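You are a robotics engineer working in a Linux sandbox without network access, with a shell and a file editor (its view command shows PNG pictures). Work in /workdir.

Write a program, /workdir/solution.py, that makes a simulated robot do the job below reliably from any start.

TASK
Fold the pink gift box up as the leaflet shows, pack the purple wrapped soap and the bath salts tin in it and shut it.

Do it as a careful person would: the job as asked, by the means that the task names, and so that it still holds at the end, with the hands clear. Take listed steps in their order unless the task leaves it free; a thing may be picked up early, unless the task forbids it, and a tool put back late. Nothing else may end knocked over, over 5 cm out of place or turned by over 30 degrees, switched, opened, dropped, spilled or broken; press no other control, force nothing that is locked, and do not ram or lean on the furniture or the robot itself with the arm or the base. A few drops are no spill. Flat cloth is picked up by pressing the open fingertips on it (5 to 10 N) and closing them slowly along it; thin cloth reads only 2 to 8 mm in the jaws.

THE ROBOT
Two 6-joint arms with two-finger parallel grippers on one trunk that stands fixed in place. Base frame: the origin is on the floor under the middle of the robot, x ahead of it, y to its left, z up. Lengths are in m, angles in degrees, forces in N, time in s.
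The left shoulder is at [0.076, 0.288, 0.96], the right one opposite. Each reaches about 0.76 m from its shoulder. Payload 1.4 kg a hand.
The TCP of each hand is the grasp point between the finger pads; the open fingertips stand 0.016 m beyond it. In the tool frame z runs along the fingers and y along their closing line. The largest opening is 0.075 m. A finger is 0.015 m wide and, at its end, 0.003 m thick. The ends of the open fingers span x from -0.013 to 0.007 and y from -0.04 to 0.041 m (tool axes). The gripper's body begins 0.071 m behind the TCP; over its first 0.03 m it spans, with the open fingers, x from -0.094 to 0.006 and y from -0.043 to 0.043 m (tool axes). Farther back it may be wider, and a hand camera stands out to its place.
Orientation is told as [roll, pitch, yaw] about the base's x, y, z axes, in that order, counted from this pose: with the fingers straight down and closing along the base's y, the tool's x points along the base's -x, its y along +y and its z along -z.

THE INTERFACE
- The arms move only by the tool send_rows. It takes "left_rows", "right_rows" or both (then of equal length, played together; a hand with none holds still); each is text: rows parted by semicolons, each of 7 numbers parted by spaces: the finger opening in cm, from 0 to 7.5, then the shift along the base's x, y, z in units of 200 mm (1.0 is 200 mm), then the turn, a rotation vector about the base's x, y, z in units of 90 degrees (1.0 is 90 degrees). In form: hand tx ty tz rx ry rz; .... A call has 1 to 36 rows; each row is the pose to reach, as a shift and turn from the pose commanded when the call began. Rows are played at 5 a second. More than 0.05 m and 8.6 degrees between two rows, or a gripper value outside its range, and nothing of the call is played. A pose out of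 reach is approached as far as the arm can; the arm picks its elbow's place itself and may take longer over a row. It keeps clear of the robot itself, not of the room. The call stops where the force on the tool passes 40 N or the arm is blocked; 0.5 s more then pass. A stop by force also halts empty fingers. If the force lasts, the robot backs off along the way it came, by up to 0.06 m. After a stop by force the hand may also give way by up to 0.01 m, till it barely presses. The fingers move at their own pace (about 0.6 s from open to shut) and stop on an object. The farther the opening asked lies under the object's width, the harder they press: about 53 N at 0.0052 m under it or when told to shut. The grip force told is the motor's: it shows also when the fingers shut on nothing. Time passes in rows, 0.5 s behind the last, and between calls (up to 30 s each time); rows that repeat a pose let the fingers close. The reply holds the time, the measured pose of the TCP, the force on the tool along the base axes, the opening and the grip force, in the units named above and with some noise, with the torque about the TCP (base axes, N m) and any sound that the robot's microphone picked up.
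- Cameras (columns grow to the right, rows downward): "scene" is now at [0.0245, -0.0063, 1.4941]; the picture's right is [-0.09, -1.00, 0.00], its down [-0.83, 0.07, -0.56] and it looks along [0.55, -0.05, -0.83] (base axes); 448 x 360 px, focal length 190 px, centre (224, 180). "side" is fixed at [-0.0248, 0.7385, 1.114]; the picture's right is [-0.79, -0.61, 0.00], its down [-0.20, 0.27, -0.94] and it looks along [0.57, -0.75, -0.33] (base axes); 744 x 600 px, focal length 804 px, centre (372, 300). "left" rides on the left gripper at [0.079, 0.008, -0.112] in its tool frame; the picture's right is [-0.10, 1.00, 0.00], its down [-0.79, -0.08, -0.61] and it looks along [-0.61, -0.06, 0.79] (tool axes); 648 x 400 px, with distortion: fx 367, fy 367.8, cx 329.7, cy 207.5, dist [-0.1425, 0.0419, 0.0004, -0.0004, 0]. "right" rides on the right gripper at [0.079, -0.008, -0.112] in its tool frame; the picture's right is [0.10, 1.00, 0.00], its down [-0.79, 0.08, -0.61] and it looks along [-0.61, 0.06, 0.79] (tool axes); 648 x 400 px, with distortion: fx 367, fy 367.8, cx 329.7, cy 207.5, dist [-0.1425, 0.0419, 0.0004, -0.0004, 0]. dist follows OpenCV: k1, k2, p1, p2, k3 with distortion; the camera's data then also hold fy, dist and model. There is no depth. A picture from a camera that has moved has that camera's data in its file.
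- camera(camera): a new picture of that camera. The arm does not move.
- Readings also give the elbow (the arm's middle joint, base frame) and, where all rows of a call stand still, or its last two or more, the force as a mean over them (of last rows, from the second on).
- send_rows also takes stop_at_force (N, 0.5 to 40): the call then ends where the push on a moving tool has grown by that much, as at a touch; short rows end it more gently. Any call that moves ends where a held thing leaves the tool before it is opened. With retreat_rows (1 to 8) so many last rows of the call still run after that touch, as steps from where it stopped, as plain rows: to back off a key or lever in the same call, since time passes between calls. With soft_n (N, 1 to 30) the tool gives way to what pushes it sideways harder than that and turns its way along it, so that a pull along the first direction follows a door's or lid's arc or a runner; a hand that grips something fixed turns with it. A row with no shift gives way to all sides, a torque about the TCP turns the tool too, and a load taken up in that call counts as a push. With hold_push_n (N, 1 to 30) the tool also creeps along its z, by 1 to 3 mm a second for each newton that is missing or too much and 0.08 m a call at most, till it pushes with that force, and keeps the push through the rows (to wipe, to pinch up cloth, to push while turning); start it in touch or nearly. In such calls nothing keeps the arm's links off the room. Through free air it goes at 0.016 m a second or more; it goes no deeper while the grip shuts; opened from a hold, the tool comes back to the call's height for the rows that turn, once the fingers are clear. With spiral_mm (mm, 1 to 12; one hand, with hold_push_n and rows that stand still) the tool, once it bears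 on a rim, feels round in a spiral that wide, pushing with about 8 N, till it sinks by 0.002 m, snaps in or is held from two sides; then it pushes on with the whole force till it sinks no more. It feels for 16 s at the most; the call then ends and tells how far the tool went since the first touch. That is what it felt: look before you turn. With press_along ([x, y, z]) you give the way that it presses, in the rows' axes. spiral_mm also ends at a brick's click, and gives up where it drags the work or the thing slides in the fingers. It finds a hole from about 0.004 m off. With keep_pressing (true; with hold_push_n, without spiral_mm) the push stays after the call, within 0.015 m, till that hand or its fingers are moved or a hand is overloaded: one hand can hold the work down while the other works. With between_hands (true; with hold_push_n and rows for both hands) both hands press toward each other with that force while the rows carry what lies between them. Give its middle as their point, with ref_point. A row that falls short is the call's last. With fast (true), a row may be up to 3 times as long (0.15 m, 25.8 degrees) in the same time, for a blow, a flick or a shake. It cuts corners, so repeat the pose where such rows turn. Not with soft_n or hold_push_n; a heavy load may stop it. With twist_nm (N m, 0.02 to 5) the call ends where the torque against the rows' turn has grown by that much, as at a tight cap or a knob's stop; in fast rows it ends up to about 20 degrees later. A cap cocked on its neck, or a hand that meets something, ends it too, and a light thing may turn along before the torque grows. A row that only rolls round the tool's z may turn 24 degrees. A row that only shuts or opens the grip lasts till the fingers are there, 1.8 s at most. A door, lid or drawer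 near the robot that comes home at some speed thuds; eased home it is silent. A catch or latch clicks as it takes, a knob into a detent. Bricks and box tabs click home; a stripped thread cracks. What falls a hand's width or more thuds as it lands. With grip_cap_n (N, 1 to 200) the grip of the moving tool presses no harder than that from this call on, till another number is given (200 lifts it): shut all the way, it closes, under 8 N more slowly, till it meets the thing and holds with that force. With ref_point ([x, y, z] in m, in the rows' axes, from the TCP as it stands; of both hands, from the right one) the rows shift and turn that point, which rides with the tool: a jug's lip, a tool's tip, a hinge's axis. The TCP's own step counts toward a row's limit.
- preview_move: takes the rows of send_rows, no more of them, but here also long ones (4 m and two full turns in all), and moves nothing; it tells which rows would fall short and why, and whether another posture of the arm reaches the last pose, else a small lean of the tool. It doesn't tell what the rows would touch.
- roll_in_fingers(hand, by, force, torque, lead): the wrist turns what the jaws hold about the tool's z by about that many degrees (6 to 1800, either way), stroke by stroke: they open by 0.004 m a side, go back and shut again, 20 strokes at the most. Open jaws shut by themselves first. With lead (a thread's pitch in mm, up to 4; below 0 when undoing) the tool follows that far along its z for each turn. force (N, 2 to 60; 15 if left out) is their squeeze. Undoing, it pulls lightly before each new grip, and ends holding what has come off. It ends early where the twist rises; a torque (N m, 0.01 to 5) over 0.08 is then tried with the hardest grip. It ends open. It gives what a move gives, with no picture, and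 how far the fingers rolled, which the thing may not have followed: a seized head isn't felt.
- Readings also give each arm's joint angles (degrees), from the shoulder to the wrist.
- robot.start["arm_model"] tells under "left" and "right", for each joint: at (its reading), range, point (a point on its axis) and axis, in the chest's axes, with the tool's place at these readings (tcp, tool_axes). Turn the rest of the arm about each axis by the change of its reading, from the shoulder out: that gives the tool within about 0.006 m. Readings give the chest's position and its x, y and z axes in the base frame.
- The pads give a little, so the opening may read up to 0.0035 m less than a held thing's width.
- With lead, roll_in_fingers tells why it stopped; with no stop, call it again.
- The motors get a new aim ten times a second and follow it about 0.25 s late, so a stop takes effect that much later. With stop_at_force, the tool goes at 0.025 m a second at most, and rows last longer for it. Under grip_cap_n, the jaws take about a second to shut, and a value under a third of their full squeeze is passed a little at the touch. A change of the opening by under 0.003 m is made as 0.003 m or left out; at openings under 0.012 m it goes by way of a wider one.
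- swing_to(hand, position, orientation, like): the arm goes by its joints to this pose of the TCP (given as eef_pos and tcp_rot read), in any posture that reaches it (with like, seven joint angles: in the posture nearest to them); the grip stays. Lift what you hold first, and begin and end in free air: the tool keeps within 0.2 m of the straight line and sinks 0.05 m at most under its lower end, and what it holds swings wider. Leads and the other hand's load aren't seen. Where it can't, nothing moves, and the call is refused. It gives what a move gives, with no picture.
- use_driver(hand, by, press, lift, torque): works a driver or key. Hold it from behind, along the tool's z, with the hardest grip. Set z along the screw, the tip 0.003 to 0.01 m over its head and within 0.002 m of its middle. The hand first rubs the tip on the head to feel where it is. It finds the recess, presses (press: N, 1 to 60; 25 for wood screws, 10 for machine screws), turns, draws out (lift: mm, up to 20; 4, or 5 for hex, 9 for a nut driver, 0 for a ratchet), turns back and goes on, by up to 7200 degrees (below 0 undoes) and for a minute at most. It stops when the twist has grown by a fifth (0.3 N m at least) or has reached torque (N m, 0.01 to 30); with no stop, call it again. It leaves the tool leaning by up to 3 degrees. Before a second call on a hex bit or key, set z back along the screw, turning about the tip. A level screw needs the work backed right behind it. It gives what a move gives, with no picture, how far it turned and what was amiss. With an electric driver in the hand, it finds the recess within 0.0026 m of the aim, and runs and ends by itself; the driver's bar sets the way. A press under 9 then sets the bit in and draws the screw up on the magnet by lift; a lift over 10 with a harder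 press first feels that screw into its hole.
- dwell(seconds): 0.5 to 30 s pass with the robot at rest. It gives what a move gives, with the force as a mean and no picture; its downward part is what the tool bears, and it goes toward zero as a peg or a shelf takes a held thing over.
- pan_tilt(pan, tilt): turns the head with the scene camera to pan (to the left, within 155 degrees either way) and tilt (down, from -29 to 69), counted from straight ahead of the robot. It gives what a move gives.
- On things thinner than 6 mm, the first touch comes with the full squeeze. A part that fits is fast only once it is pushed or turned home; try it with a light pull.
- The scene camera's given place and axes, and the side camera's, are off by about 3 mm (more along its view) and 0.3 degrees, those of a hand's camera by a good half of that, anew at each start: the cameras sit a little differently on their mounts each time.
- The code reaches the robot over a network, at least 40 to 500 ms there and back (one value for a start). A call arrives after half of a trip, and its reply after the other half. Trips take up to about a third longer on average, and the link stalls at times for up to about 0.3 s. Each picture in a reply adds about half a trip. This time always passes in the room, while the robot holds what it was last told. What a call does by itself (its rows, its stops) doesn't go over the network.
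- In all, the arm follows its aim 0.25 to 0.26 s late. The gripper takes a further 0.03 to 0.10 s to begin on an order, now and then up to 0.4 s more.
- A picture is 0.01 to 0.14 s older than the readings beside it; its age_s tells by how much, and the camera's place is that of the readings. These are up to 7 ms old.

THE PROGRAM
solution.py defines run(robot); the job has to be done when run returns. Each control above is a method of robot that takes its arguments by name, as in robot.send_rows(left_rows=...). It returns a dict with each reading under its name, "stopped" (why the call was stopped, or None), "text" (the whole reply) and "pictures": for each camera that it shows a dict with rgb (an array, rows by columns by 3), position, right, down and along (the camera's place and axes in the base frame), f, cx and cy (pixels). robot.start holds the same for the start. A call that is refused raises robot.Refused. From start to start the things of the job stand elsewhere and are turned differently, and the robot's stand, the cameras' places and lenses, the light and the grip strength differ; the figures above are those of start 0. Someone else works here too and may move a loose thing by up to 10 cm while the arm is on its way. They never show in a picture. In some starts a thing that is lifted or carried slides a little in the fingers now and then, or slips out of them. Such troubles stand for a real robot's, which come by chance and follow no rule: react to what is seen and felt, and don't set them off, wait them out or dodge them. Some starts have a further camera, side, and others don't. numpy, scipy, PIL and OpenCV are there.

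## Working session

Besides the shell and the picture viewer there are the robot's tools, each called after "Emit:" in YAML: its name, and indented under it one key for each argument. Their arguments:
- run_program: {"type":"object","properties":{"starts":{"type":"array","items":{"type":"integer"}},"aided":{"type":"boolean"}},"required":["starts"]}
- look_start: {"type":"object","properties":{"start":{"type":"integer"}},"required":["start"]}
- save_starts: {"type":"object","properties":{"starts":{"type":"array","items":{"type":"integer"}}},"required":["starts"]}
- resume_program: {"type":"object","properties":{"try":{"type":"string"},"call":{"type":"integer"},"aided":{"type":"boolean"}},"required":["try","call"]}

Start 0 reads:
time: 0.0
left_eef_pos: [0.3249, 0.0751, 0.935]
left_tcp_rot: [-0.7, -0.2, -0.3]
left_force: [0.5, 0.3, -0.2]
left_wrist_torque: [0.0, 0.03, 0.01]
left_grip_width: 0.0749
left_grip_force: 0.0
left_joint angles: [35.9, 24.3, 0.0, 85.2, 69.9, 89.6, 35.6]
left_elbow: [0.1641, 0.225, 1.2009]
right_eef_pos: [0.29, -0.5642, 0.9355]
right_tcp_rot: [-0.8, -0.1, -0.1]
right_force: [-0.8, -0.9, -0.3]
right_wrist_torque: [0.04, 0.04, 0.03]
right_grip_width: 0.0749
right_grip_force: 0.0
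right_joint angles: [-43.7, 23.9, 0.0, 85.7, 69.7, 90.5, -43.6]
right_elbow: [0.1521, -0.388, 1.201]
chest position: [-0.0001, -0.0, 0.96]
chest axes: [[1.0, -0.0002, 0.0], [0.0002, 1.0, 0.0], [0.0, 0.0, 1.0]]
head pan, tilt: [-5.1, 56.2]
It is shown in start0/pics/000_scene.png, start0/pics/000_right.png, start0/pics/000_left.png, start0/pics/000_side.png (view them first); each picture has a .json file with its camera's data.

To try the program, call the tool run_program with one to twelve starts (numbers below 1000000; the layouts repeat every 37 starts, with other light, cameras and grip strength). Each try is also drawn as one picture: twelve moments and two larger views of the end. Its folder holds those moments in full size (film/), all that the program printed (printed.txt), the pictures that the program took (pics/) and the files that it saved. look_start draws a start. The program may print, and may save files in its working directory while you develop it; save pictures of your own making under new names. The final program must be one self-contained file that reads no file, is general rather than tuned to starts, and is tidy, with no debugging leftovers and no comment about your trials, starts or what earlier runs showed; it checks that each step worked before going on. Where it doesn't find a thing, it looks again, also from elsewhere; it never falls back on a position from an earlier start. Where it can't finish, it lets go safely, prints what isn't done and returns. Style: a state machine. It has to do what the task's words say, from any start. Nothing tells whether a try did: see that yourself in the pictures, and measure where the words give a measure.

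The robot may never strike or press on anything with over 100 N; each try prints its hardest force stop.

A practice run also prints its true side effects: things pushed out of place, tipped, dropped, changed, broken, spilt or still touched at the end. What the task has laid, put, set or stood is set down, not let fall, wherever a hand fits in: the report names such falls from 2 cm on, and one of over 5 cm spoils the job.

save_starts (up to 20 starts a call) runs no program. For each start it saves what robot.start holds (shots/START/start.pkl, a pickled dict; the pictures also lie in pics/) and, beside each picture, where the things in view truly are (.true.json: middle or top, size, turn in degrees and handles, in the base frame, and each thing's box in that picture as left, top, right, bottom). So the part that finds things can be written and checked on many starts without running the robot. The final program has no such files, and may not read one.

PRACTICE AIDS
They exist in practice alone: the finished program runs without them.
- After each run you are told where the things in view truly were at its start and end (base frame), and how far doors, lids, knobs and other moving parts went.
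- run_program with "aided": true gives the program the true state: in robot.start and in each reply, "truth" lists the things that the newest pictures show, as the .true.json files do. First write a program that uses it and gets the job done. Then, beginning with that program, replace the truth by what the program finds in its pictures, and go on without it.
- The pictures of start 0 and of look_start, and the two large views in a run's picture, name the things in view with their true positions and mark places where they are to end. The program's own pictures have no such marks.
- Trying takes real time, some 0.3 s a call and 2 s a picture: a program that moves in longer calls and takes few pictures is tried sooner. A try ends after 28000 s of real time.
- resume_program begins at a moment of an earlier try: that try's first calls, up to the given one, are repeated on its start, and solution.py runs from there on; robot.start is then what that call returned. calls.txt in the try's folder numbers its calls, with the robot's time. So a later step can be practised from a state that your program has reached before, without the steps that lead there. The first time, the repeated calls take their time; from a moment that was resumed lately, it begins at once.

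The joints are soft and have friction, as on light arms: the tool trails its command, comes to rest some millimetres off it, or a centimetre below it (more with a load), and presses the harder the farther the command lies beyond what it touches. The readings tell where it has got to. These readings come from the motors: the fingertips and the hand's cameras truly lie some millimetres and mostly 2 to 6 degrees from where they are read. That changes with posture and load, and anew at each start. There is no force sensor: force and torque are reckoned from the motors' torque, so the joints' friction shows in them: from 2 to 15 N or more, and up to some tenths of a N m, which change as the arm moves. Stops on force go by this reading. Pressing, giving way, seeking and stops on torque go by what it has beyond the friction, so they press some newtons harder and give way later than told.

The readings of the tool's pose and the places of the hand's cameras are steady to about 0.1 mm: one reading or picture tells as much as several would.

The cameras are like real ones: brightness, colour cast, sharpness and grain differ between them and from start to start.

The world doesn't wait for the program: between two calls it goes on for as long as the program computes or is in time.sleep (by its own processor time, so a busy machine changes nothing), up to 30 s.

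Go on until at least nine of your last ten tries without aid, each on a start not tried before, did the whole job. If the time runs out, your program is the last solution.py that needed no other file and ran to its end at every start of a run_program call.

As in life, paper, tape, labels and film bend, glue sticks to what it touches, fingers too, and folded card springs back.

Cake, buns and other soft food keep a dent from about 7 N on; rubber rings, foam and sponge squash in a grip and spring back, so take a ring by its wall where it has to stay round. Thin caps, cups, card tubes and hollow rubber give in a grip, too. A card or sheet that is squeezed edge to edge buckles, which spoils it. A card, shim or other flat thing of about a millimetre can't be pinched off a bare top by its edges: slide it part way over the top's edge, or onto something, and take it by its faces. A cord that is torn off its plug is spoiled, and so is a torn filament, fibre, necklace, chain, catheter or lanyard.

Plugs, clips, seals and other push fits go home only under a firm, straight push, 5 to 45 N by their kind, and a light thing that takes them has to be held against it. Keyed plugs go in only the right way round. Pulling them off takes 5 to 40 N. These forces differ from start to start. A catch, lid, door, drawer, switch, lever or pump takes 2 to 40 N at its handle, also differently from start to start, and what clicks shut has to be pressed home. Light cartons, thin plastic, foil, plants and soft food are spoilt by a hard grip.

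```bash
cd /workdir; ls -laR . | head -60; cat start0/pics/*.json; nproc; free -g; python3 -c "import cv2, numpy, scipy; print(cv2.__version__, numpy.__version__, scipy.__version__)"
```

```text
.:
total 16
drwxr-xr-x  4 agent agent 4096 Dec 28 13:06 .
drwxr-xr-x 22 root  root  4096 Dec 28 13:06 ..
drwxr-xr-x  2 agent agent 4096 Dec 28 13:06 pics
drwxr-xr-x  3 agent agent 4096 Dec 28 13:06 start0

./pics:
total 8
drwxr-xr-x 2 agent agent 4096 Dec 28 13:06 .
drwxr-xr-x 4 agent agent 4096 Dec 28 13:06 ..

./start0:
total 12
drwxr-xr-x 3 agent agent 4096 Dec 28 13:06 .
drwxr-xr-x 4 agent agent 4096 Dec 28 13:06 ..
drwxr-xr-x 2 agent agent 4096 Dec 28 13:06 pics

./start0/pics:
total 1644
drwxr-xr-x 2 agent agent   4096 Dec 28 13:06 .
drwxr-xr-x 3 agent agent   4096 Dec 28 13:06 ..
-rw-r--r-- 1 agent agent    278 Jan  1  1970 000_left.json
-rw-r--r-- 1 agent agent 345674 Jan  1  1970 000_left.png
-rw-r--r-- 1 agent agent    279 Jan  1  1970 000_right.json
-rw-r--r-- 1 agent agent 310611 Jan  1  1970 000_right.png
-rw-r--r-- 1 agent agent    199 Jan  1  1970 000_scene.json
-rw-r--r-- 1 agent agent 295160 Jan  1  1970 000_scene.png
-rw-r--r-- 1 agent agent    199 Jan  1  1970 000_side.json
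-rw-r--r-- 1 agent agent 697226 Jan  1  1970 000_side.png
{"position": [0.2455, 0.0845, 1.0481], "right": [0.1035, 0.9946, -0.0118], "down": [0.7842, -0.0744, 0.6161], "along": [0.6118, -0.073, -0.7876], "f": 367.0, "cx": 329.7, "cy": 207.5, "fy": 367.8, "dist": [-0.1425, 0.0419, 0.0004, -0.0004, 0], "model": "radial", "age_s": 0.096}{"position": [0.2099, -0.5695, 1.0482], "right": [-0.0947, 0.9954, -0.0142], "down": [0.7859, 0.0836, 0.6128], "along": [0.6111, 0.0469, -0.7901], "f": 367.0, "cx": 329.7, "cy": 207.5, "fy": 367.8, "dist": [-0.1425, 0.0419, 0.0004, -0.0004, 0], "model": "radial", "age_s": 0.106}{"position": [0.0245, -0.0063, 1.4941], "right": [-0.0889, -0.996, 0.0], "down": [-0.8278, 0.0739, -0.5561], "along": [0.5539, -0.0494, -0.8311], "f": 189.8, "cx": 224.0, "cy": 180.0, "age_s": 0.083}{"position": [-0.0248, 0.7385, 1.114], "right": [-0.7941, -0.6078, 0.0], "down": [-0.2029, 0.2651, -0.9426], "along": [0.5729, -0.7485, -0.3338], "f": 804.5, "cx": 372.0, "cy": 300.0, "age_s": 0.097}2
               total        used        free      shared  buff/cache   available
Mem:               3           0           3           0           0           3
Swap:              0           0           0
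4.12.0 2.3.5 1.16.1
```

View /workdir/start0/pics/000_scene.png

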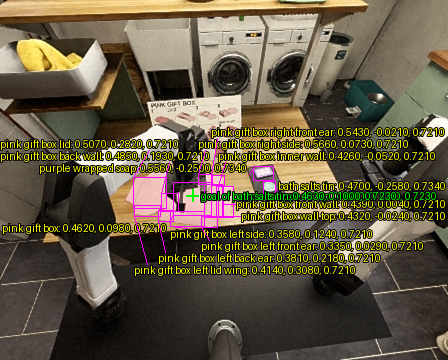

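View /workdir/start0/pics/000_right.png

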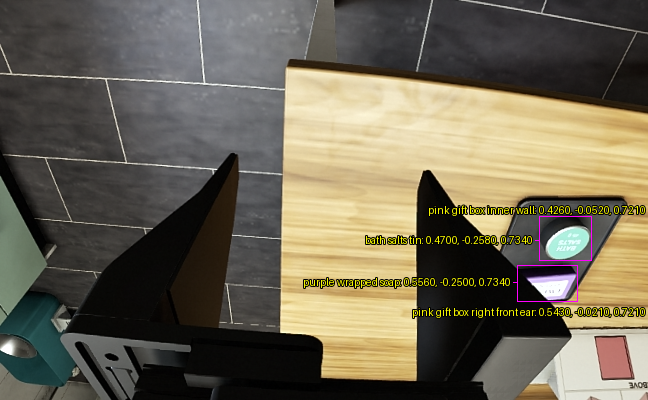

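View /workdir/start0/pics/000_left.png

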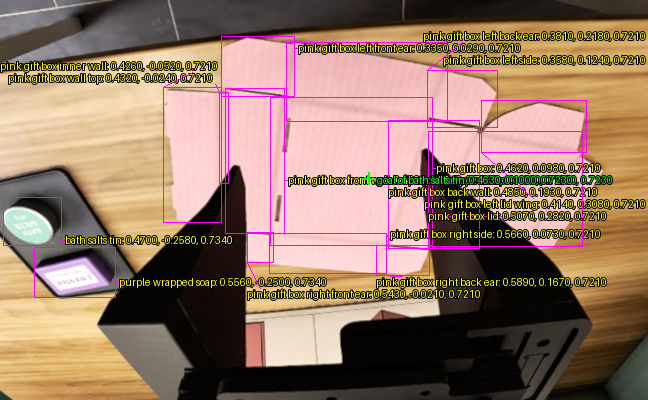

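View /workdir/start0/pics/000_side.png

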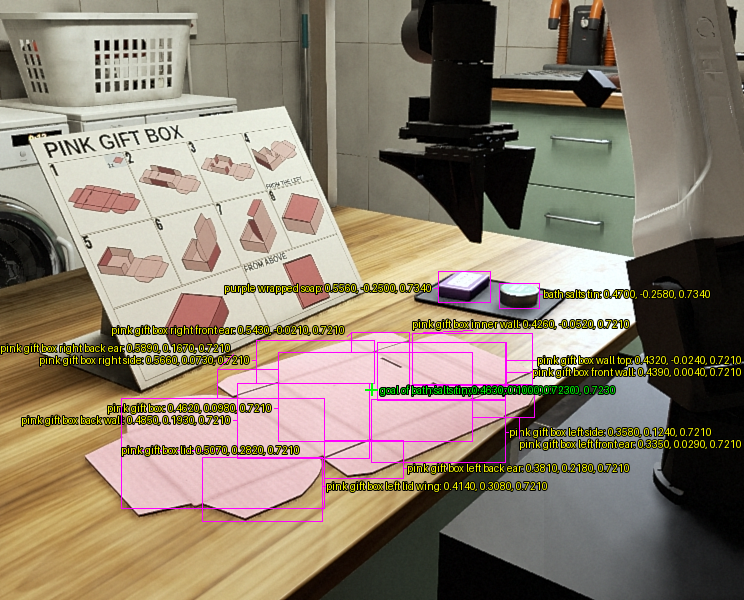

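Emit:
save_starts:
  starts: [0,1,2,3,4,5,6,7,8,9,10,11,12,13,14,15,16,17,18,19]

```text
shots/0: start.pkl, pics/000_scene.true.json, pics/000_right.true.json, pics/000_left.true.json, pics/000_side.true.json
shots/1: start.pkl, pics/000_scene.true.json, pics/000_right.true.json, pics/000_left.true.json, pics/000_side.true.json
shots/2: start.pkl, pics/000_scene.true.json, pics/000_right.true.json, pics/000_left.true.json, pics/000_side.true.json
shots/3: start.pkl, pics/000_scene.true.json, pics/000_right.true.json, pics/000_left.true.json, pics/000_side.true.json
shots/4: start.pkl, pics/000_scene.true.json, pics/000_right.true.json, pics/000_left.true.json, pics/000_side.true.json
shots/5: start.pkl, pics/000_scene.true.json, pics/000_right.true.json, pics/000_left.true.json, pics/000_side.true.json
shots/6: start.pkl, pics/000_scene.true.json, pics/000_right.true.json, pics/000_left.true.json, pics/000_side.true.json
shots/7: start.pkl, pics/000_scene.true.json, pics/000_right.true.json, pics/000_left.true.json, pics/000_side.true.json
shots/8: start.pkl, pics/000_scene.true.json, pics/000_right.true.json, pics/000_left.true.json, pics/000_side.true.json
shots/9: start.pkl, pics/000_scene.true.json, pics/000_right.true.json, pics/000_left.true.json, pics/000_side.true.json
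shots/10: start.pkl, pics/000_scene.true.json, pics/000_right.true.json, pics/000_left.true.json, pics/000_side.true.json
shots/11: start.pkl, pics/000_scene.true.json, pics/000_right.true.json, pics/000_left.true.json, pics/000_side.true.json
shots/12: start.pkl, pics/000_scene.true.json, pics/000_right.true.json, pics/000_left.true.json, pics/000_side.true.json
shots/13: start.pkl, pics/000_scene.true.json, pics/000_right.true.json, pics/000_left.true.json, pics/000_side.true.json
shots/14: start.pkl, pics/000_scene.true.json, pics/000_right.true.json, pics/000_left.true.json, pics/000_side.true.json
shots/15: start.pkl, pics/000_scene.true.json, pics/000_right.true.json, pics/000_left.true.json, pics/000_side.true.json
shots/16: start.pkl, pics/000_scene.true.json, pics/000_right.true.json, pics/000_left.true.json, pics/000_side.true.json
shots/17: start.pkl, pics/000_scene.true.json, pics/000_right.true.json, pics/000_left.true.json, pics/000_side.true.json
shots/18: start.pkl, pics/000_scene.true.json, pics/000_right.true.json, pics/000_left.true.json, pics/000_side.true.json
shots/19: start.pkl, pics/000_scene.true.json, pics/000_right.true.json, pics/000_left.true.json, pics/000_side.true.json
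```

Emit:
save_starts:
  starts: [20,21,22,23,24,25,26,27,28,29,30,31,32,33,34,35,36]

```text
shots/20: start.pkl, pics/000_scene.true.json, pics/000_right.true.json, pics/000_left.true.json, pics/000_side.true.json
shots/21: start.pkl, pics/000_scene.true.json, pics/000_right.true.json, pics/000_left.true.json, pics/000_side.true.json
shots/22: start.pkl, pics/000_scene.true.json, pics/000_right.true.json, pics/000_left.true.json, pics/000_side.true.json
shots/23: start.pkl, pics/000_scene.true.json, pics/000_right.true.json, pics/000_left.true.json, pics/000_side.true.json
shots/24: start.pkl, pics/000_scene.true.json, pics/000_right.true.json, pics/000_left.true.json, pics/000_side.true.json
shots/25: start.pkl, pics/000_scene.true.json, pics/000_right.true.json, pics/000_left.true.json, pics/000_side.true.json
shots/26: start.pkl, pics/000_scene.true.json, pics/000_right.true.json, pics/000_left.true.json, pics/000_side.true.json
shots/27: start.pkl, pics/000_scene.true.json, pics/000_right.true.json, pics/000_left.true.json, pics/000_side.true.json
shots/28: start.pkl, pics/000_scene.true.json, pics/000_right.true.json, pics/000_left.true.json, pics/000_side.true.json
shots/29: start.pkl, pics/000_scene.true.json, pics/000_right.true.json, pics/000_left.true.json, pics/000_side.true.json
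shots/30: start.pkl, pics/000_scene.true.json, pics/000_right.true.json, pics/000_left.true.json, pics/000_side.true.json
shots/31: start.pkl, pics/000_scene.true.json, pics/000_right.true.json, pics/000_left.true.json, pics/000_side.true.json
shots/32: start.pkl, pics/000_scene.true.json, pics/000_right.true.json, pics/000_left.true.json, pics/000_side.true.json
shots/33: start.pkl, pics/000_scene.true.json, pics/000_right.true.json, pics/000_left.true.json, pics/000_side.true.json
shots/34: start.pkl, pics/000_scene.true.json, pics/000_right.true.json, pics/000_left.true.json, pics/000_side.true.json
shots/35: start.pkl, pics/000_scene.true.json, pics/000_right.true.json, pics/000_left.true.json, pics/000_side.true.json
shots/36: start.pkl, pics/000_scene.true.json, pics/000_right.true.json, pics/000_left.true.json, pics/000_side.true.json
```

```bash
cd /workdir; ls -la shots/0 shots/0/pics; cat shots/0/pics/000_scene.true.json; echo; python3 -c "
import pickle
d=pickle.load(open('shots/0/start.pkl','rb'))
for k,v in d.items():
    if k=='pictures':
        for c,p in v.items(): print(c,{a:(b if a!='rgb' else b.shape) for a,b in p.items()})
    else: print(k,':',v)
"
```

```text
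shots/0:
total 3320
drwxr-xr-x  3 agent agent    4096 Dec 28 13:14 .
drwxr-xr-x 39 agent agent    4096 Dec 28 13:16 ..
drwxr-xr-x  2 agent agent    4096 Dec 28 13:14 pics
-rw-r--r--  1 agent agent 3383533 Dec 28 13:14 start.pkl

shots/0/pics:
total 1620
drwxr-xr-x 2 agent agent   4096 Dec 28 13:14 .
drwxr-xr-x 3 agent agent   4096 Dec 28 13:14 ..
-rw-r--r-- 1 agent agent    278 Jan  1  1970 000_left.json
-rw-r--r-- 1 agent agent 321355 Jan  1  1970 000_left.png
-rw-r--r-- 1 agent agent   3471 Jan  1  1970 000_left.true.json
-rw-r--r-- 1 agent agent    279 Jan  1  1970 000_right.json
-rw-r--r-- 1 agent agent 316997 Jan  1  1970 000_right.png
-rw-r--r-- 1 agent agent   3164 Jan  1  1970 000_right.true.json
-rw-r--r-- 1 agent agent    199 Jan  1  1970 000_scene.json
-rw-r--r-- 1 agent agent 285911 Jan  1  1970 000_scene.png
-rw-r--r-- 1 agent agent   3454 Jan  1  1970 000_scene.true.json
-rw-r--r-- 1 agent agent    199 Jan  1  1970 000_side.json
-rw-r--r-- 1 agent agent 684842 Jan  1  1970 000_side.png
-rw-r--r-- 1 agent agent   3483 Jan  1  1970 000_side.true.json
{"time_s": 0.0, "things": [{"name": "pink gift box", "centre": [0.462, 0.098, 0.721], "size": [0.163, 0.143, 0.003], "yaw": -14.0, "tilt": 0, "foot_top_z": [0.72, 0.723], "box": [173, 182, 211, 215]}, {"name": "purple wrapped soap", "centre": [0.556, -0.25, 0.734], "size": [0.084, 0.052, 0.02], "yaw": -80.0, "tilt": 0, "foot_top_z": [0.724, 0.744], "box": [253, 166, 273, 180]}, {"name": "pink gift box inside", "top": [0.463, 0.1, 0.723], "size": [0.136, 0.106], "yaw": -14.0}, {"name": "bath salts tin", "centre": [0.47, -0.258, 0.734], "size": [0.056, 0.056, 0.021], "yaw": -84.0, "tilt": 0, "foot_top_z": [0.724, 0.745], "box": [263, 181, 275, 193]}, {"name": "pink gift box left side", "centre": [0.358, 0.124, 0.721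], "moves": "turns", "axis": [0.23, 0.97, 0.0], "pivot": [0.383, 0.118, 0.721], "now": -0.0, "shut_open": [90.0, 0.0], "box": [170, 211, 204, 226]}, {"name": "pink gift box left front ear", "centre": [0.335, 0.029, 0.721], "handles": [[0.34, 0.004, 0.721]], "moves": "turns", "axis": [-0.97, 0.23, 0.0], "pivot": [0.341, 0.057, 0.721], "now": -0.0, "shut_open": [90.0, 0.0], "box": [201, 216, 217, 227]}, {"name": "pink gift box front wall", "centre": [0.439, 0.004, 0.721], "moves": "turns", "axis": [-0.97, 0.23, 0.0], "pivot": [0.445, 0.029, 0.721], "now": -0.0, "shut_open": [90.0, 0.0], "box": [204, 184, 222, 217]}, {"name": "pink gift box left back ear", "centre": [0.381, 0.218, 0.721], "handles": [[0.396, 0.237, 0.721]], "moves": "turns", "axis": [0.97, -0.23, 0.0], "pivot": [0.373, 0.19, 0.721], "now": 0.0, "shut_open": [90.0, 0.0], "box": [158, 210, 173, 221]}, {"name": "pink gift box wall top", "centre": [0.432, -0.024, 0.721], "moves": "turns", "axis": [-0.97, 0.23, 0.0], "pivot": [0.433, -0.021, 0.721], "now": -0.0, "shut_open": [90.0, 0.0], "box": [216, 186, 223, 216]}, {"name": "pink gift box inner wall", "centre": [0.426, -0.052, 0.721], "handles": [[0.422, -0.068, 0.721]], "moves": "turns", "axis": [-0.97, 0.23, 0.0], "pivot": [0.432, -0.027, 0.721], "now": -0.0, "shut_open": [90.0, 0.0], "box": [218, 186, 233, 217]}, {"name": "pink gift box back wall", "centre": [0.485, 0.193, 0.721], "moves": "turns", "axis": [0.97, -0.23, 0.0], "pivot": [0.479, 0.168, 0.721], "now": -0.0, "shut_open": [90.0, 0.0], "box": [161, 193, 178, 211]}, {"name": "pink gift box right side", "centre": [0.566, 0.073, 0.721], "moves": "turns", "axis": [-0.23, -0.97, 0.0], "pivot": [0.541, 0.079, 0.721], "now": -0.0, "shut_open": [90.0, 0.0], "box": [198, 174, 212, 184]}, {"name": "pink gift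 box right front ear", "centre": [0.543, -0.021, 0.721], "handles": [[0.534, -0.043, 0.721]], "moves": "turns", "axis": [-0.97, 0.23, 0.0], "pivot": [0.551, 0.007, 0.721], "now": -0.0, "shut_open": [90.0, 0.0], "box": [211, 175, 224, 185]}, {"name": "pink gift box left lid wing", "centre": [0.414, 0.308, 0.721], "handles": [[0.401, 0.323, 0.721]], "moves": "turns", "axis": [0.23, 0.97, 0.0], "pivot": [0.432, 0.301, 0.721], "now": 0.0, "shut_open": [90.0, 0.0], "box": [134, 205, 160, 216]}, {"name": "pink gift box lid", "centre": [0.507, 0.282, 0.721], "moves": "turns", "axis": [0.97, -0.23, 0.0], "pivot": [0.491, 0.218, 0.721], "now": 0.0, "shut_open": [90.0, 0.0], "box": [133, 177, 166, 208]}, {"name": "pink gift box right back ear", "centre": [0.589, 0.167, 0.721], "handles": [[0.59, 0.19, 0.721]], "moves": "turns", "axis": [0.97, -0.23, 0.0], "pivot": [0.583, 0.139, 0.721], "now": 0.0, "shut_open": [90.0, 0.0]}]}
stopped : None
text : time: 0.0
left_eef_pos: [0.3249, 0.0751, 0.935]
left_tcp_rot: [-0.7, -0.2, -0.3]
left_force: [0.5, 0.3, -0.2]
left_wrist_torque: [0.0, 0.03, 0.01]
left_grip_width: 0.0749
left_grip_force: 0.0
left_joint angles: [35.9, 24.3, 0.0, 85.2, 69.9, 89.6, 35.6]
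left_elbow: [0.1641, 0.225, 1.2009]
right_eef_pos: [0.29, -0.5642, 0.9355]
right_tcp_rot: [-0.8, -0.1, -0.1]
right_force: [-0.8, -0.9, -0.3]
right_wrist_torque: [0.04, 0.04, 0.03]
right_grip_width: 0.0749
right_grip_force: 0.0
right_joint angles: [-43.7, 23.9, 0.0, 85.7, 69.7, 90.5, -43.6]
right_elbow: [0.1521, -0.388, 1.201]
chest position: [-0.0001, -0.0, 0.96]
chest axes: [[1.0, -0.0002, 0.0], [0.0002, 1.0, 0.0], [0.0, 0.0, 1.0]]
head pan, tilt: [-5.1, 56.2]
time : 0.0
left_eef_pos : [0.3249, 0.0751, 0.935]
left_tcp_rot : [-0.7, -0.2, -0.3]
left_force : [0.5, 0.3, -0.2]
left_wrist_torque : [0.0, 0.03, 0.01]
left_grip_width : 0.0749
left_grip_force : 0.0
left_joint angles : [35.9, 24.3, 0.0, 85.2, 69.9, 89.6, 35.6]
left_elbow : [0.1641, 0.225, 1.2009]
right_eef_pos : [0.29, -0.5642, 0.9355]
right_tcp_rot : [-0.8, -0.1, -0.1]
right_force : [-0.8, -0.9, -0.3]
right_wrist_torque : [0.04, 0.04, 0.03]
right_grip_width : 0.0749
right_grip_force : 0.0
right_joint angles : [-43.7, 23.9, 0.0, 85.7, 69.7, 90.5, -43.6]
right_elbow : [0.1521, -0.388, 1.201]
chest position : [-0.0001, -0.0, 0.96]
chest axes : [[1.0, -0.0002, 0.0], [0.0002, 1.0, 0.0], [0.0, 0.0, 1.0]]
head pan, tilt : [-5.1, 56.2]
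scene {'position': array([ 0.0245, -0.0063,  1.4941]), 'right': array([-0.0889, -0.996 ,  0.    ]), 'down': array([-0.8278,  0.0739, -0.5561]), 'along': array([ 0.5539, -0.0494, -0.8311]), 'f': 189.8, 'cx': 224.0, 'cy': 180.0, 'age_s': 0.083, 'rgb': (360, 448, 3)}
right {'position': array([ 0.2099, -0.5695,  1.0482]), 'right': array([-0.0947,  0.9954, -0.0142]), 'down': array([0.7859, 0.0836, 0.6128]), 'along': array([ 0.6111,  0.0469, -0.7901]), 'f': 367.0, 'cx': 329.7, 'cy': 207.5, 'fy': 367.8, 'dist': array([-0.1425,  0.0419,  0.0004, -0.0004,  0.    ]), 'model': 'radial', 'age_s': 0.106, 'rgb': (400, 648, 3)}
left {'position': array([0.2455, 0.0845, 1.0481]), 'right': array([ 0.1035,  0.9946, -0.0118]), 'down': array([ 0.7842, -0.0744,  0.6161]), 'along': array([ 0.6118, -0.073 , -0.7876]), 'f': 367.0, 'cx': 329.7, 'cy': 207.5, 'fy': 367.8, 'dist': array([-0.1425,  0.0419,  0.0004, -0.0004,  0.    ]), 'model': 'radial', 'age_s': 0.096, 'rgb': (400, 648, 3)}
side {'position': array([-0.0248,  0.7385,  1.114 ]), 'right': array([-0.7941, -0.6078,  0.    ]), 'down': array([-0.2029,  0.2651, -0.9426]), 'along': array([ 0.5729, -0.7485, -0.3338]), 'f': 804.5, 'cx': 372.0, 'cy': 300.0, 'age_s': 0.097, 'rgb': (600, 744, 3)}
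arm_model : {'left': {'at': [35.88, 24.3, 0.0, 85.16, 69.92, 89.56, 35.57], 'range': [[-148.0, 173.0], [-88.0, 118.0], [0.0, 0.0], [2.0, 175.0], [-88.0, 88.0], [2.0, 178.0], [-118.0, 118.0]], 'point': [[0.06, 0.3, -0.0409], [0.0762, 0.2883, 0.0], [0.0762, 0.2883, 0.0], [0.1642, 0.2246, 0.2406], [0.3676, 0.0775, 0.2155], [0.4002, 0.0539, 0.142], [0.3684, 0.0766, 0.1062]], 'axis': [[0.0, 0.0, -1.0], [0.5861, 0.8102, 0.0], [0.0, 0.0, 0.0], [0.5861, 0.8102, 0.0], [0.5861, 0.8102, 0.0], [0.8102, -0.5861, 0.0107], [-0.0042, 0.0125, 0.9999]], 'slides': [False, False, False, False, False, False, False], 'tcp': [0.3249, 0.0752, -0.0249], 'tool_axes': [[-1.0, 0.0055, -0.0043], [0.0056, 0.9999, -0.0124], [0.0042, -0.0125, -0.9999]]}, 'right': {'at': [-43.75, 23.88, 0.0, 85.7, 69.75, 90.5, -43.62], 'range': [[-148.0, 173.0], [-88.0, 118.0], [0.0, 0.0], [2.0, 175.0], [-88.0, 88.0], [2.0, 178.0], [-118.0, 118.0]], 'point': [[0.06, -0.3, -0.0409], [0.0745, -0.3138, 0.0], [0.0745, -0.3138, 0.0], [0.1517, -0.3877, 0.2414], [0.3329, -0.5612, 0.2159], [0.3621, -0.5892, 0.1423], [0.3336, -0.5624, 0.1066]], 'axis': [[0.0, 0.0, 1.0], [0.6915, 0.7224, 0.0], [0.0, 0.0, 0.0], [0.6915, 0.7224, 0.0], [0.6915, 0.7224, 0.0], [-0.7224, 0.6914, -0.0118], [0.0025, -0.0145, -0.9999]], 'slides': [False, False, False, False, False, False, False], 'tcp': [0.29, -0.5642, -0.0245], 'tool_axes': [[-1.0, 0.0022, -0.0025], [0.0022, 0.9999, -0.0145], [0.0025, -0.0145, -0.9999]]}}
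```

View /workdir/shots/0/pics/000_side.png

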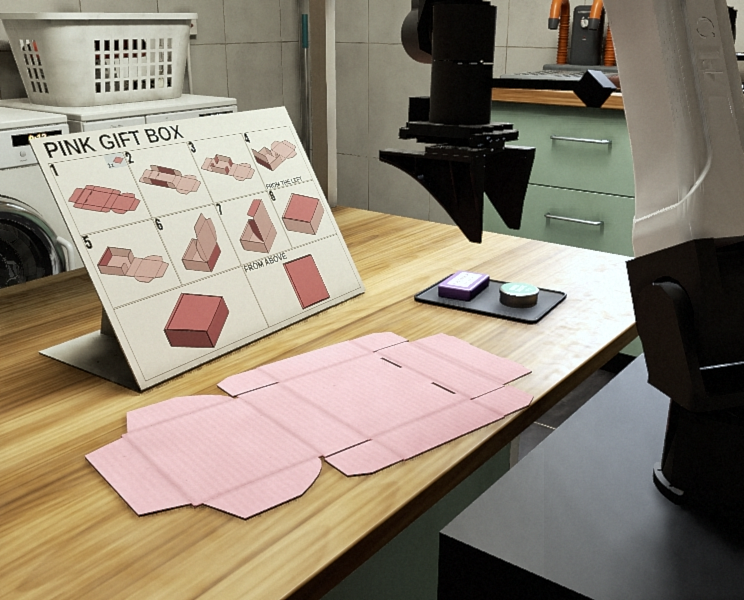

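```bash
cd /workdir; mkdir -p view; python3 -c "
import cv2, numpy as np
im=cv2.imread('shots/0/pics/000_side.png')
src=np.float32([[28,135],[283,105],[365,292],[140,391]])
dst=np.float32([[0,0],[1400,0],[1400,1050],[0,1050]])
H=cv2.getPerspectiveTransform(src,dst)
cv2.imwrite('view/leaflet0.png',cv2.warpPerspective(im,H,(1400,1050),flags=cv2.INTER_CUBIC))
ims=[]
for s in range(12):
    ims.append(cv2.resize(cv2.imread(f'shots/{s}/pics/000_side.png'),(496,400),interpolation=cv2.INTER_AREA))
cv2.imwrite('view/sides.png',np.vstack([np.hstack(ims[i*4:i*4+4]) for i in range(3)]))
"
python3 -c "
import json,glob
for s in range(37):
    T={}
    for f in glob.glob(f'shots/{s}/pics/*.true.json'):
        for t in json.load(open(f))['things']: T[t['name']]=t
    b=T['pink gift box']; so=T.get('purple wrapped soap'); ti=T.get('bath salts tin')
    print(s,b['centre'],b['size'],b['yaw'],'|',so['centre'],so['size'],so['yaw'],'|',ti['centre'],ti['size'],len(T), T['pink gift box inside']['size'])
    if s==0: print(list(T))
"
```

```text
0 [0.462, 0.098, 0.721] [0.163, 0.143, 0.003] -14.0 | [0.556, -0.25, 0.734] [0.084, 0.052, 0.02] -80.0 | [0.47, -0.258, 0.734] [0.056, 0.056, 0.021] 16 [0.136, 0.106]
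['pink gift box', 'purple wrapped soap', 'pink gift box inside', 'bath salts tin', 'pink gift box left side', 'pink gift box left front ear', 'pink gift box front wall', 'pink gift box left back ear', 'pink gift box wall top', 'pink gift box inner wall', 'pink gift box back wall', 'pink gift box right side', 'pink gift box right front ear', 'pink gift box left lid wing', 'pink gift box lid', 'pink gift box right back ear']
1 [0.469, 0.245, 0.721] [0.163, 0.143, 0.003] 168.0 | [0.505, -0.186, 0.734] [0.084, 0.052, 0.02] -75.0 | [0.421, -0.202, 0.734] [0.056, 0.056, 0.021] 16 [0.136, 0.106]
2 [0.426, 0.262, 0.721] [0.163, 0.143, 0.003] -176.0 | [0.491, -0.143, 0.734] [0.084, 0.052, 0.02] -78.0 | [0.406, -0.155, 0.734] [0.056, 0.056, 0.021] 16 [0.136, 0.106]
3 [0.397, 0.243, 0.721] [0.163, 0.143, 0.003] -148.0 | [0.502, -0.154, 0.734] [0.084, 0.052, 0.02] -99.0 | [0.418, -0.134, 0.734] [0.056, 0.056, 0.021] 16 [0.136, 0.106]
4 [0.511, 0.112, 0.721] [0.163, 0.143, 0.003] 147.0 | [0.588, -0.248, 0.734] [0.084, 0.052, 0.02] -79.0 | [0.503, -0.258, 0.734] [0.056, 0.056, 0.021] 16 [0.136, 0.106]
5 [0.488, 0.076, 0.721] [0.163, 0.143, 0.003] 163.0 | [0.562, -0.322, 0.734] [0.084, 0.052, 0.02] -93.0 | [0.477, -0.312, 0.734] [0.056, 0.056, 0.021] 11 [0.136, 0.106]
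6 [0.35, 0.246, 0.721] [0.163, 0.143, 0.003] -150.0 | [0.438, -0.209, 0.734] [0.084, 0.052, 0.02] -82.0 | [0.352, -0.216, 0.734] [0.056, 0.056, 0.021] 16 [0.136, 0.106]
7 [0.501, 0.246, 0.721] [0.163, 0.143, 0.003] 33.0 | [0.582, -0.192, 0.734] [0.084, 0.052, 0.02] -67.0 | [0.501, -0.22, 0.734] [0.056, 0.056, 0.021] 16 [0.136, 0.106]
8 [0.332, 0.26, 0.721] [0.163, 0.143, 0.003] 175.0 | [0.441, -0.163, 0.734] [0.084, 0.052, 0.02] -92.0 | [0.356, -0.153, 0.734] [0.056, 0.056, 0.021] 16 [0.136, 0.106]
9 [0.447, 0.222, 0.721] [0.163, 0.143, 0.003] 172.0 | [0.489, -0.214, 0.734] [0.084, 0.052, 0.02] -83.0 | [0.403, -0.218, 0.734] [0.056, 0.056, 0.021] 16 [0.136, 0.106]
10 [0.478, 0.181, 0.721] [0.163, 0.143, 0.003] -180.0 | [0.494, -0.2, 0.734] [0.084, 0.052, 0.02] -88.0 | [0.408, -0.196, 0.734] [0.056, 0.056, 0.021] 16 [0.136, 0.106]
11 [0.421, 0.273, 0.721] [0.163, 0.143, 0.003] -4.0 | [0.547, -0.165, 0.734] [0.084, 0.052, 0.02] -109.0 | [0.467, -0.132, 0.734] [0.056, 0.056, 0.021] 16 [0.136, 0.106]
12 [0.416, 0.267, 0.721] [0.163, 0.143, 0.003] 2.0 | [0.507, -0.185, 0.734] [0.084, 0.052, 0.02] -73.0 | [0.424, -0.204, 0.734] [0.056, 0.056, 0.021] 16 [0.136, 0.106]
13 [0.429, 0.266, 0.721] [0.163, 0.143, 0.003] -167.0 | [0.51, -0.119, 0.734] [0.084, 0.052, 0.02] -94.0 | [0.424, -0.107, 0.734] [0.056, 0.056, 0.021] 16 [0.136, 0.106]
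14 [0.472, 0.175, 0.721] [0.163, 0.143, 0.003] 174.0 | [0.604, -0.256, 0.734] [0.084, 0.052, 0.02] -85.0 | [0.518, -0.258, 0.734] [0.056, 0.056, 0.021] 11 [0.136, 0.106]
15 [0.486, 0.102, 0.721] [0.163, 0.143, 0.003] 145.0 | [0.555, -0.261, 0.734] [0.084, 0.052, 0.02] -93.0 | [0.47, -0.25, 0.734] [0.056, 0.056, 0.021] 16 [0.136, 0.106]
16 [0.48, 0.195, 0.721] [0.163, 0.143, 0.003] 162.0 | [0.598, -0.204, 0.734] [0.084, 0.052, 0.02] -91.0 | [0.513, -0.197, 0.734] [0.056, 0.056, 0.021] 16 [0.136, 0.106]
17 [0.41, 0.244, 0.721] [0.163, 0.143, 0.003] 15.0 | [0.457, -0.21, 0.734] [0.084, 0.052, 0.02] -83.0 | [0.371, -0.214, 0.734] [0.056, 0.056, 0.021] 16 [0.136, 0.106]
18 [0.357, 0.158, 0.721] [0.163, 0.143, 0.003] -160.0 | [0.452, -0.259, 0.734] [0.084, 0.052, 0.02] -82.0 | [0.367, -0.265, 0.734] [0.056, 0.056, 0.021] 16 [0.136, 0.106]
19 [0.472, 0.23, 0.721] [0.163, 0.143, 0.003] 172.0 | [0.596, -0.199, 0.734] [0.084, 0.052, 0.02] -85.0 | [0.51, -0.201, 0.734] [0.056, 0.056, 0.021] 10 [0.136, 0.106]
20 [0.552, 0.21, 0.721] [0.163, 0.143, 0.003] 143.0 | [0.643, -0.156, 0.734] [0.084, 0.052, 0.02] -78.0 | [0.558, -0.168, 0.734] [0.056, 0.056, 0.021] 7 [0.136, 0.106]
21 [0.448, 0.183, 0.721] [0.163, 0.143, 0.003] 160.0 | [0.436, -0.25, 0.734] [0.084, 0.052, 0.02] -92.0 | [0.351, -0.241, 0.734] [0.056, 0.056, 0.021] 16 [0.136, 0.106]
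22 [0.475, 0.044, 0.721] [0.163, 0.143, 0.003] 29.0 | [0.495, -0.287, 0.734] [0.084, 0.052, 0.02] -71.0 | [0.412, -0.31, 0.734] [0.056, 0.056, 0.021] 13 [0.136, 0.106]
23 [0.449, 0.321, 0.721] [0.163, 0.143, 0.003] -9.0 | [0.482, -0.08, 0.734] [0.084, 0.052, 0.02] -59.0 | [0.405, -0.119, 0.734] [0.056, 0.056, 0.021] 16 [0.136, 0.106]
24 [0.419, 0.221, 0.721] [0.163, 0.143, 0.003] 165.0 | [0.459, -0.16, 0.734] [0.084, 0.052, 0.02] -92.0 | [0.374, -0.151, 0.734] [0.056, 0.056, 0.021] 16 [0.136, 0.106]
25 [0.482, 0.136, 0.721] [0.163, 0.143, 0.003] 141.0 | [0.539, -0.239, 0.734] [0.084, 0.052, 0.02] -79.0 | [0.454, -0.25, 0.734] [0.056, 0.056, 0.021] 16 [0.136, 0.106]
26 [0.467, 0.191, 0.721] [0.163, 0.143, 0.003] 148.0 | [0.555, -0.274, 0.734] [0.084, 0.052, 0.02] -106.0 | [0.474, -0.245, 0.734] [0.056, 0.056, 0.021] 16 [0.136, 0.106]
27 [0.494, 0.259, 0.721] [0.163, 0.143, 0.003] 162.0 | [0.598, -0.115, 0.734] [0.084, 0.052, 0.02] -96.0 | [0.513, -0.099, 0.734] [0.056, 0.056, 0.021] 16 [0.136, 0.106]
28 [0.495, 0.133, 0.721] [0.163, 0.143, 0.003] 169.0 | [0.606, -0.244, 0.734] [0.084, 0.052, 0.02] -78.0 | [0.521, -0.256, 0.734] [0.056, 0.056, 0.021] 12 [0.136, 0.106]
29 [0.398, 0.248, 0.721] [0.163, 0.143, 0.003] -160.0 | [0.485, -0.19, 0.734] [0.084, 0.052, 0.02] -81.0 | [0.399, -0.198, 0.734] [0.056, 0.056, 0.021] 16 [0.136, 0.106]
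30 [0.452, 0.229, 0.721] [0.163, 0.143, 0.003] -163.0 | [0.533, -0.178, 0.734] [0.084, 0.052, 0.02] -107.0 | [0.452, -0.148, 0.734] [0.056, 0.056, 0.021] 16 [0.136, 0.106]
31 [0.372, 0.163, 0.721] [0.163, 0.143, 0.003] 6.0 | [0.45, -0.214, 0.734] [0.084, 0.052, 0.02] -92.0 | [0.365, -0.205, 0.734] [0.056, 0.056, 0.021] 16 [0.136, 0.106]
32 [0.381, 0.14, 0.721] [0.163, 0.143, 0.003] 161.0 | [0.489, -0.243, 0.734] [0.084, 0.052, 0.02] -81.0 | [0.404, -0.251, 0.734] [0.056, 0.056, 0.021] 16 [0.136, 0.106]
33 [0.528, 0.173, 0.721] [0.163, 0.143, 0.003] -173.0 | [0.586, -0.211, 0.734] [0.084, 0.052, 0.02] -89.0 | [0.5, -0.207, 0.734] [0.056, 0.056, 0.021] 16 [0.136, 0.106]
34 [0.474, 0.274, 0.721] [0.163, 0.143, 0.003] -174.0 | [0.544, -0.098, 0.734] [0.084, 0.052, 0.02] -82.0 | [0.458, -0.105, 0.734] [0.056, 0.056, 0.021] 11 [0.136, 0.106]
35 [0.553, 0.113, 0.721] [0.163, 0.143, 0.003] 153.0 | [0.608, -0.302, 0.734] [0.084, 0.052, 0.02] -89.0 | [0.522, -0.297, 0.734] [0.056, 0.056, 0.021] 10 [0.136, 0.106]
36 [0.491, 0.209, 0.721] [0.163, 0.143, 0.003] -17.0 | [0.482, -0.224, 0.734] [0.084, 0.052, 0.02] -100.0 | [0.399, -0.203, 0.734] [0.056, 0.056, 0.021] 16 [0.136, 0.106]
```

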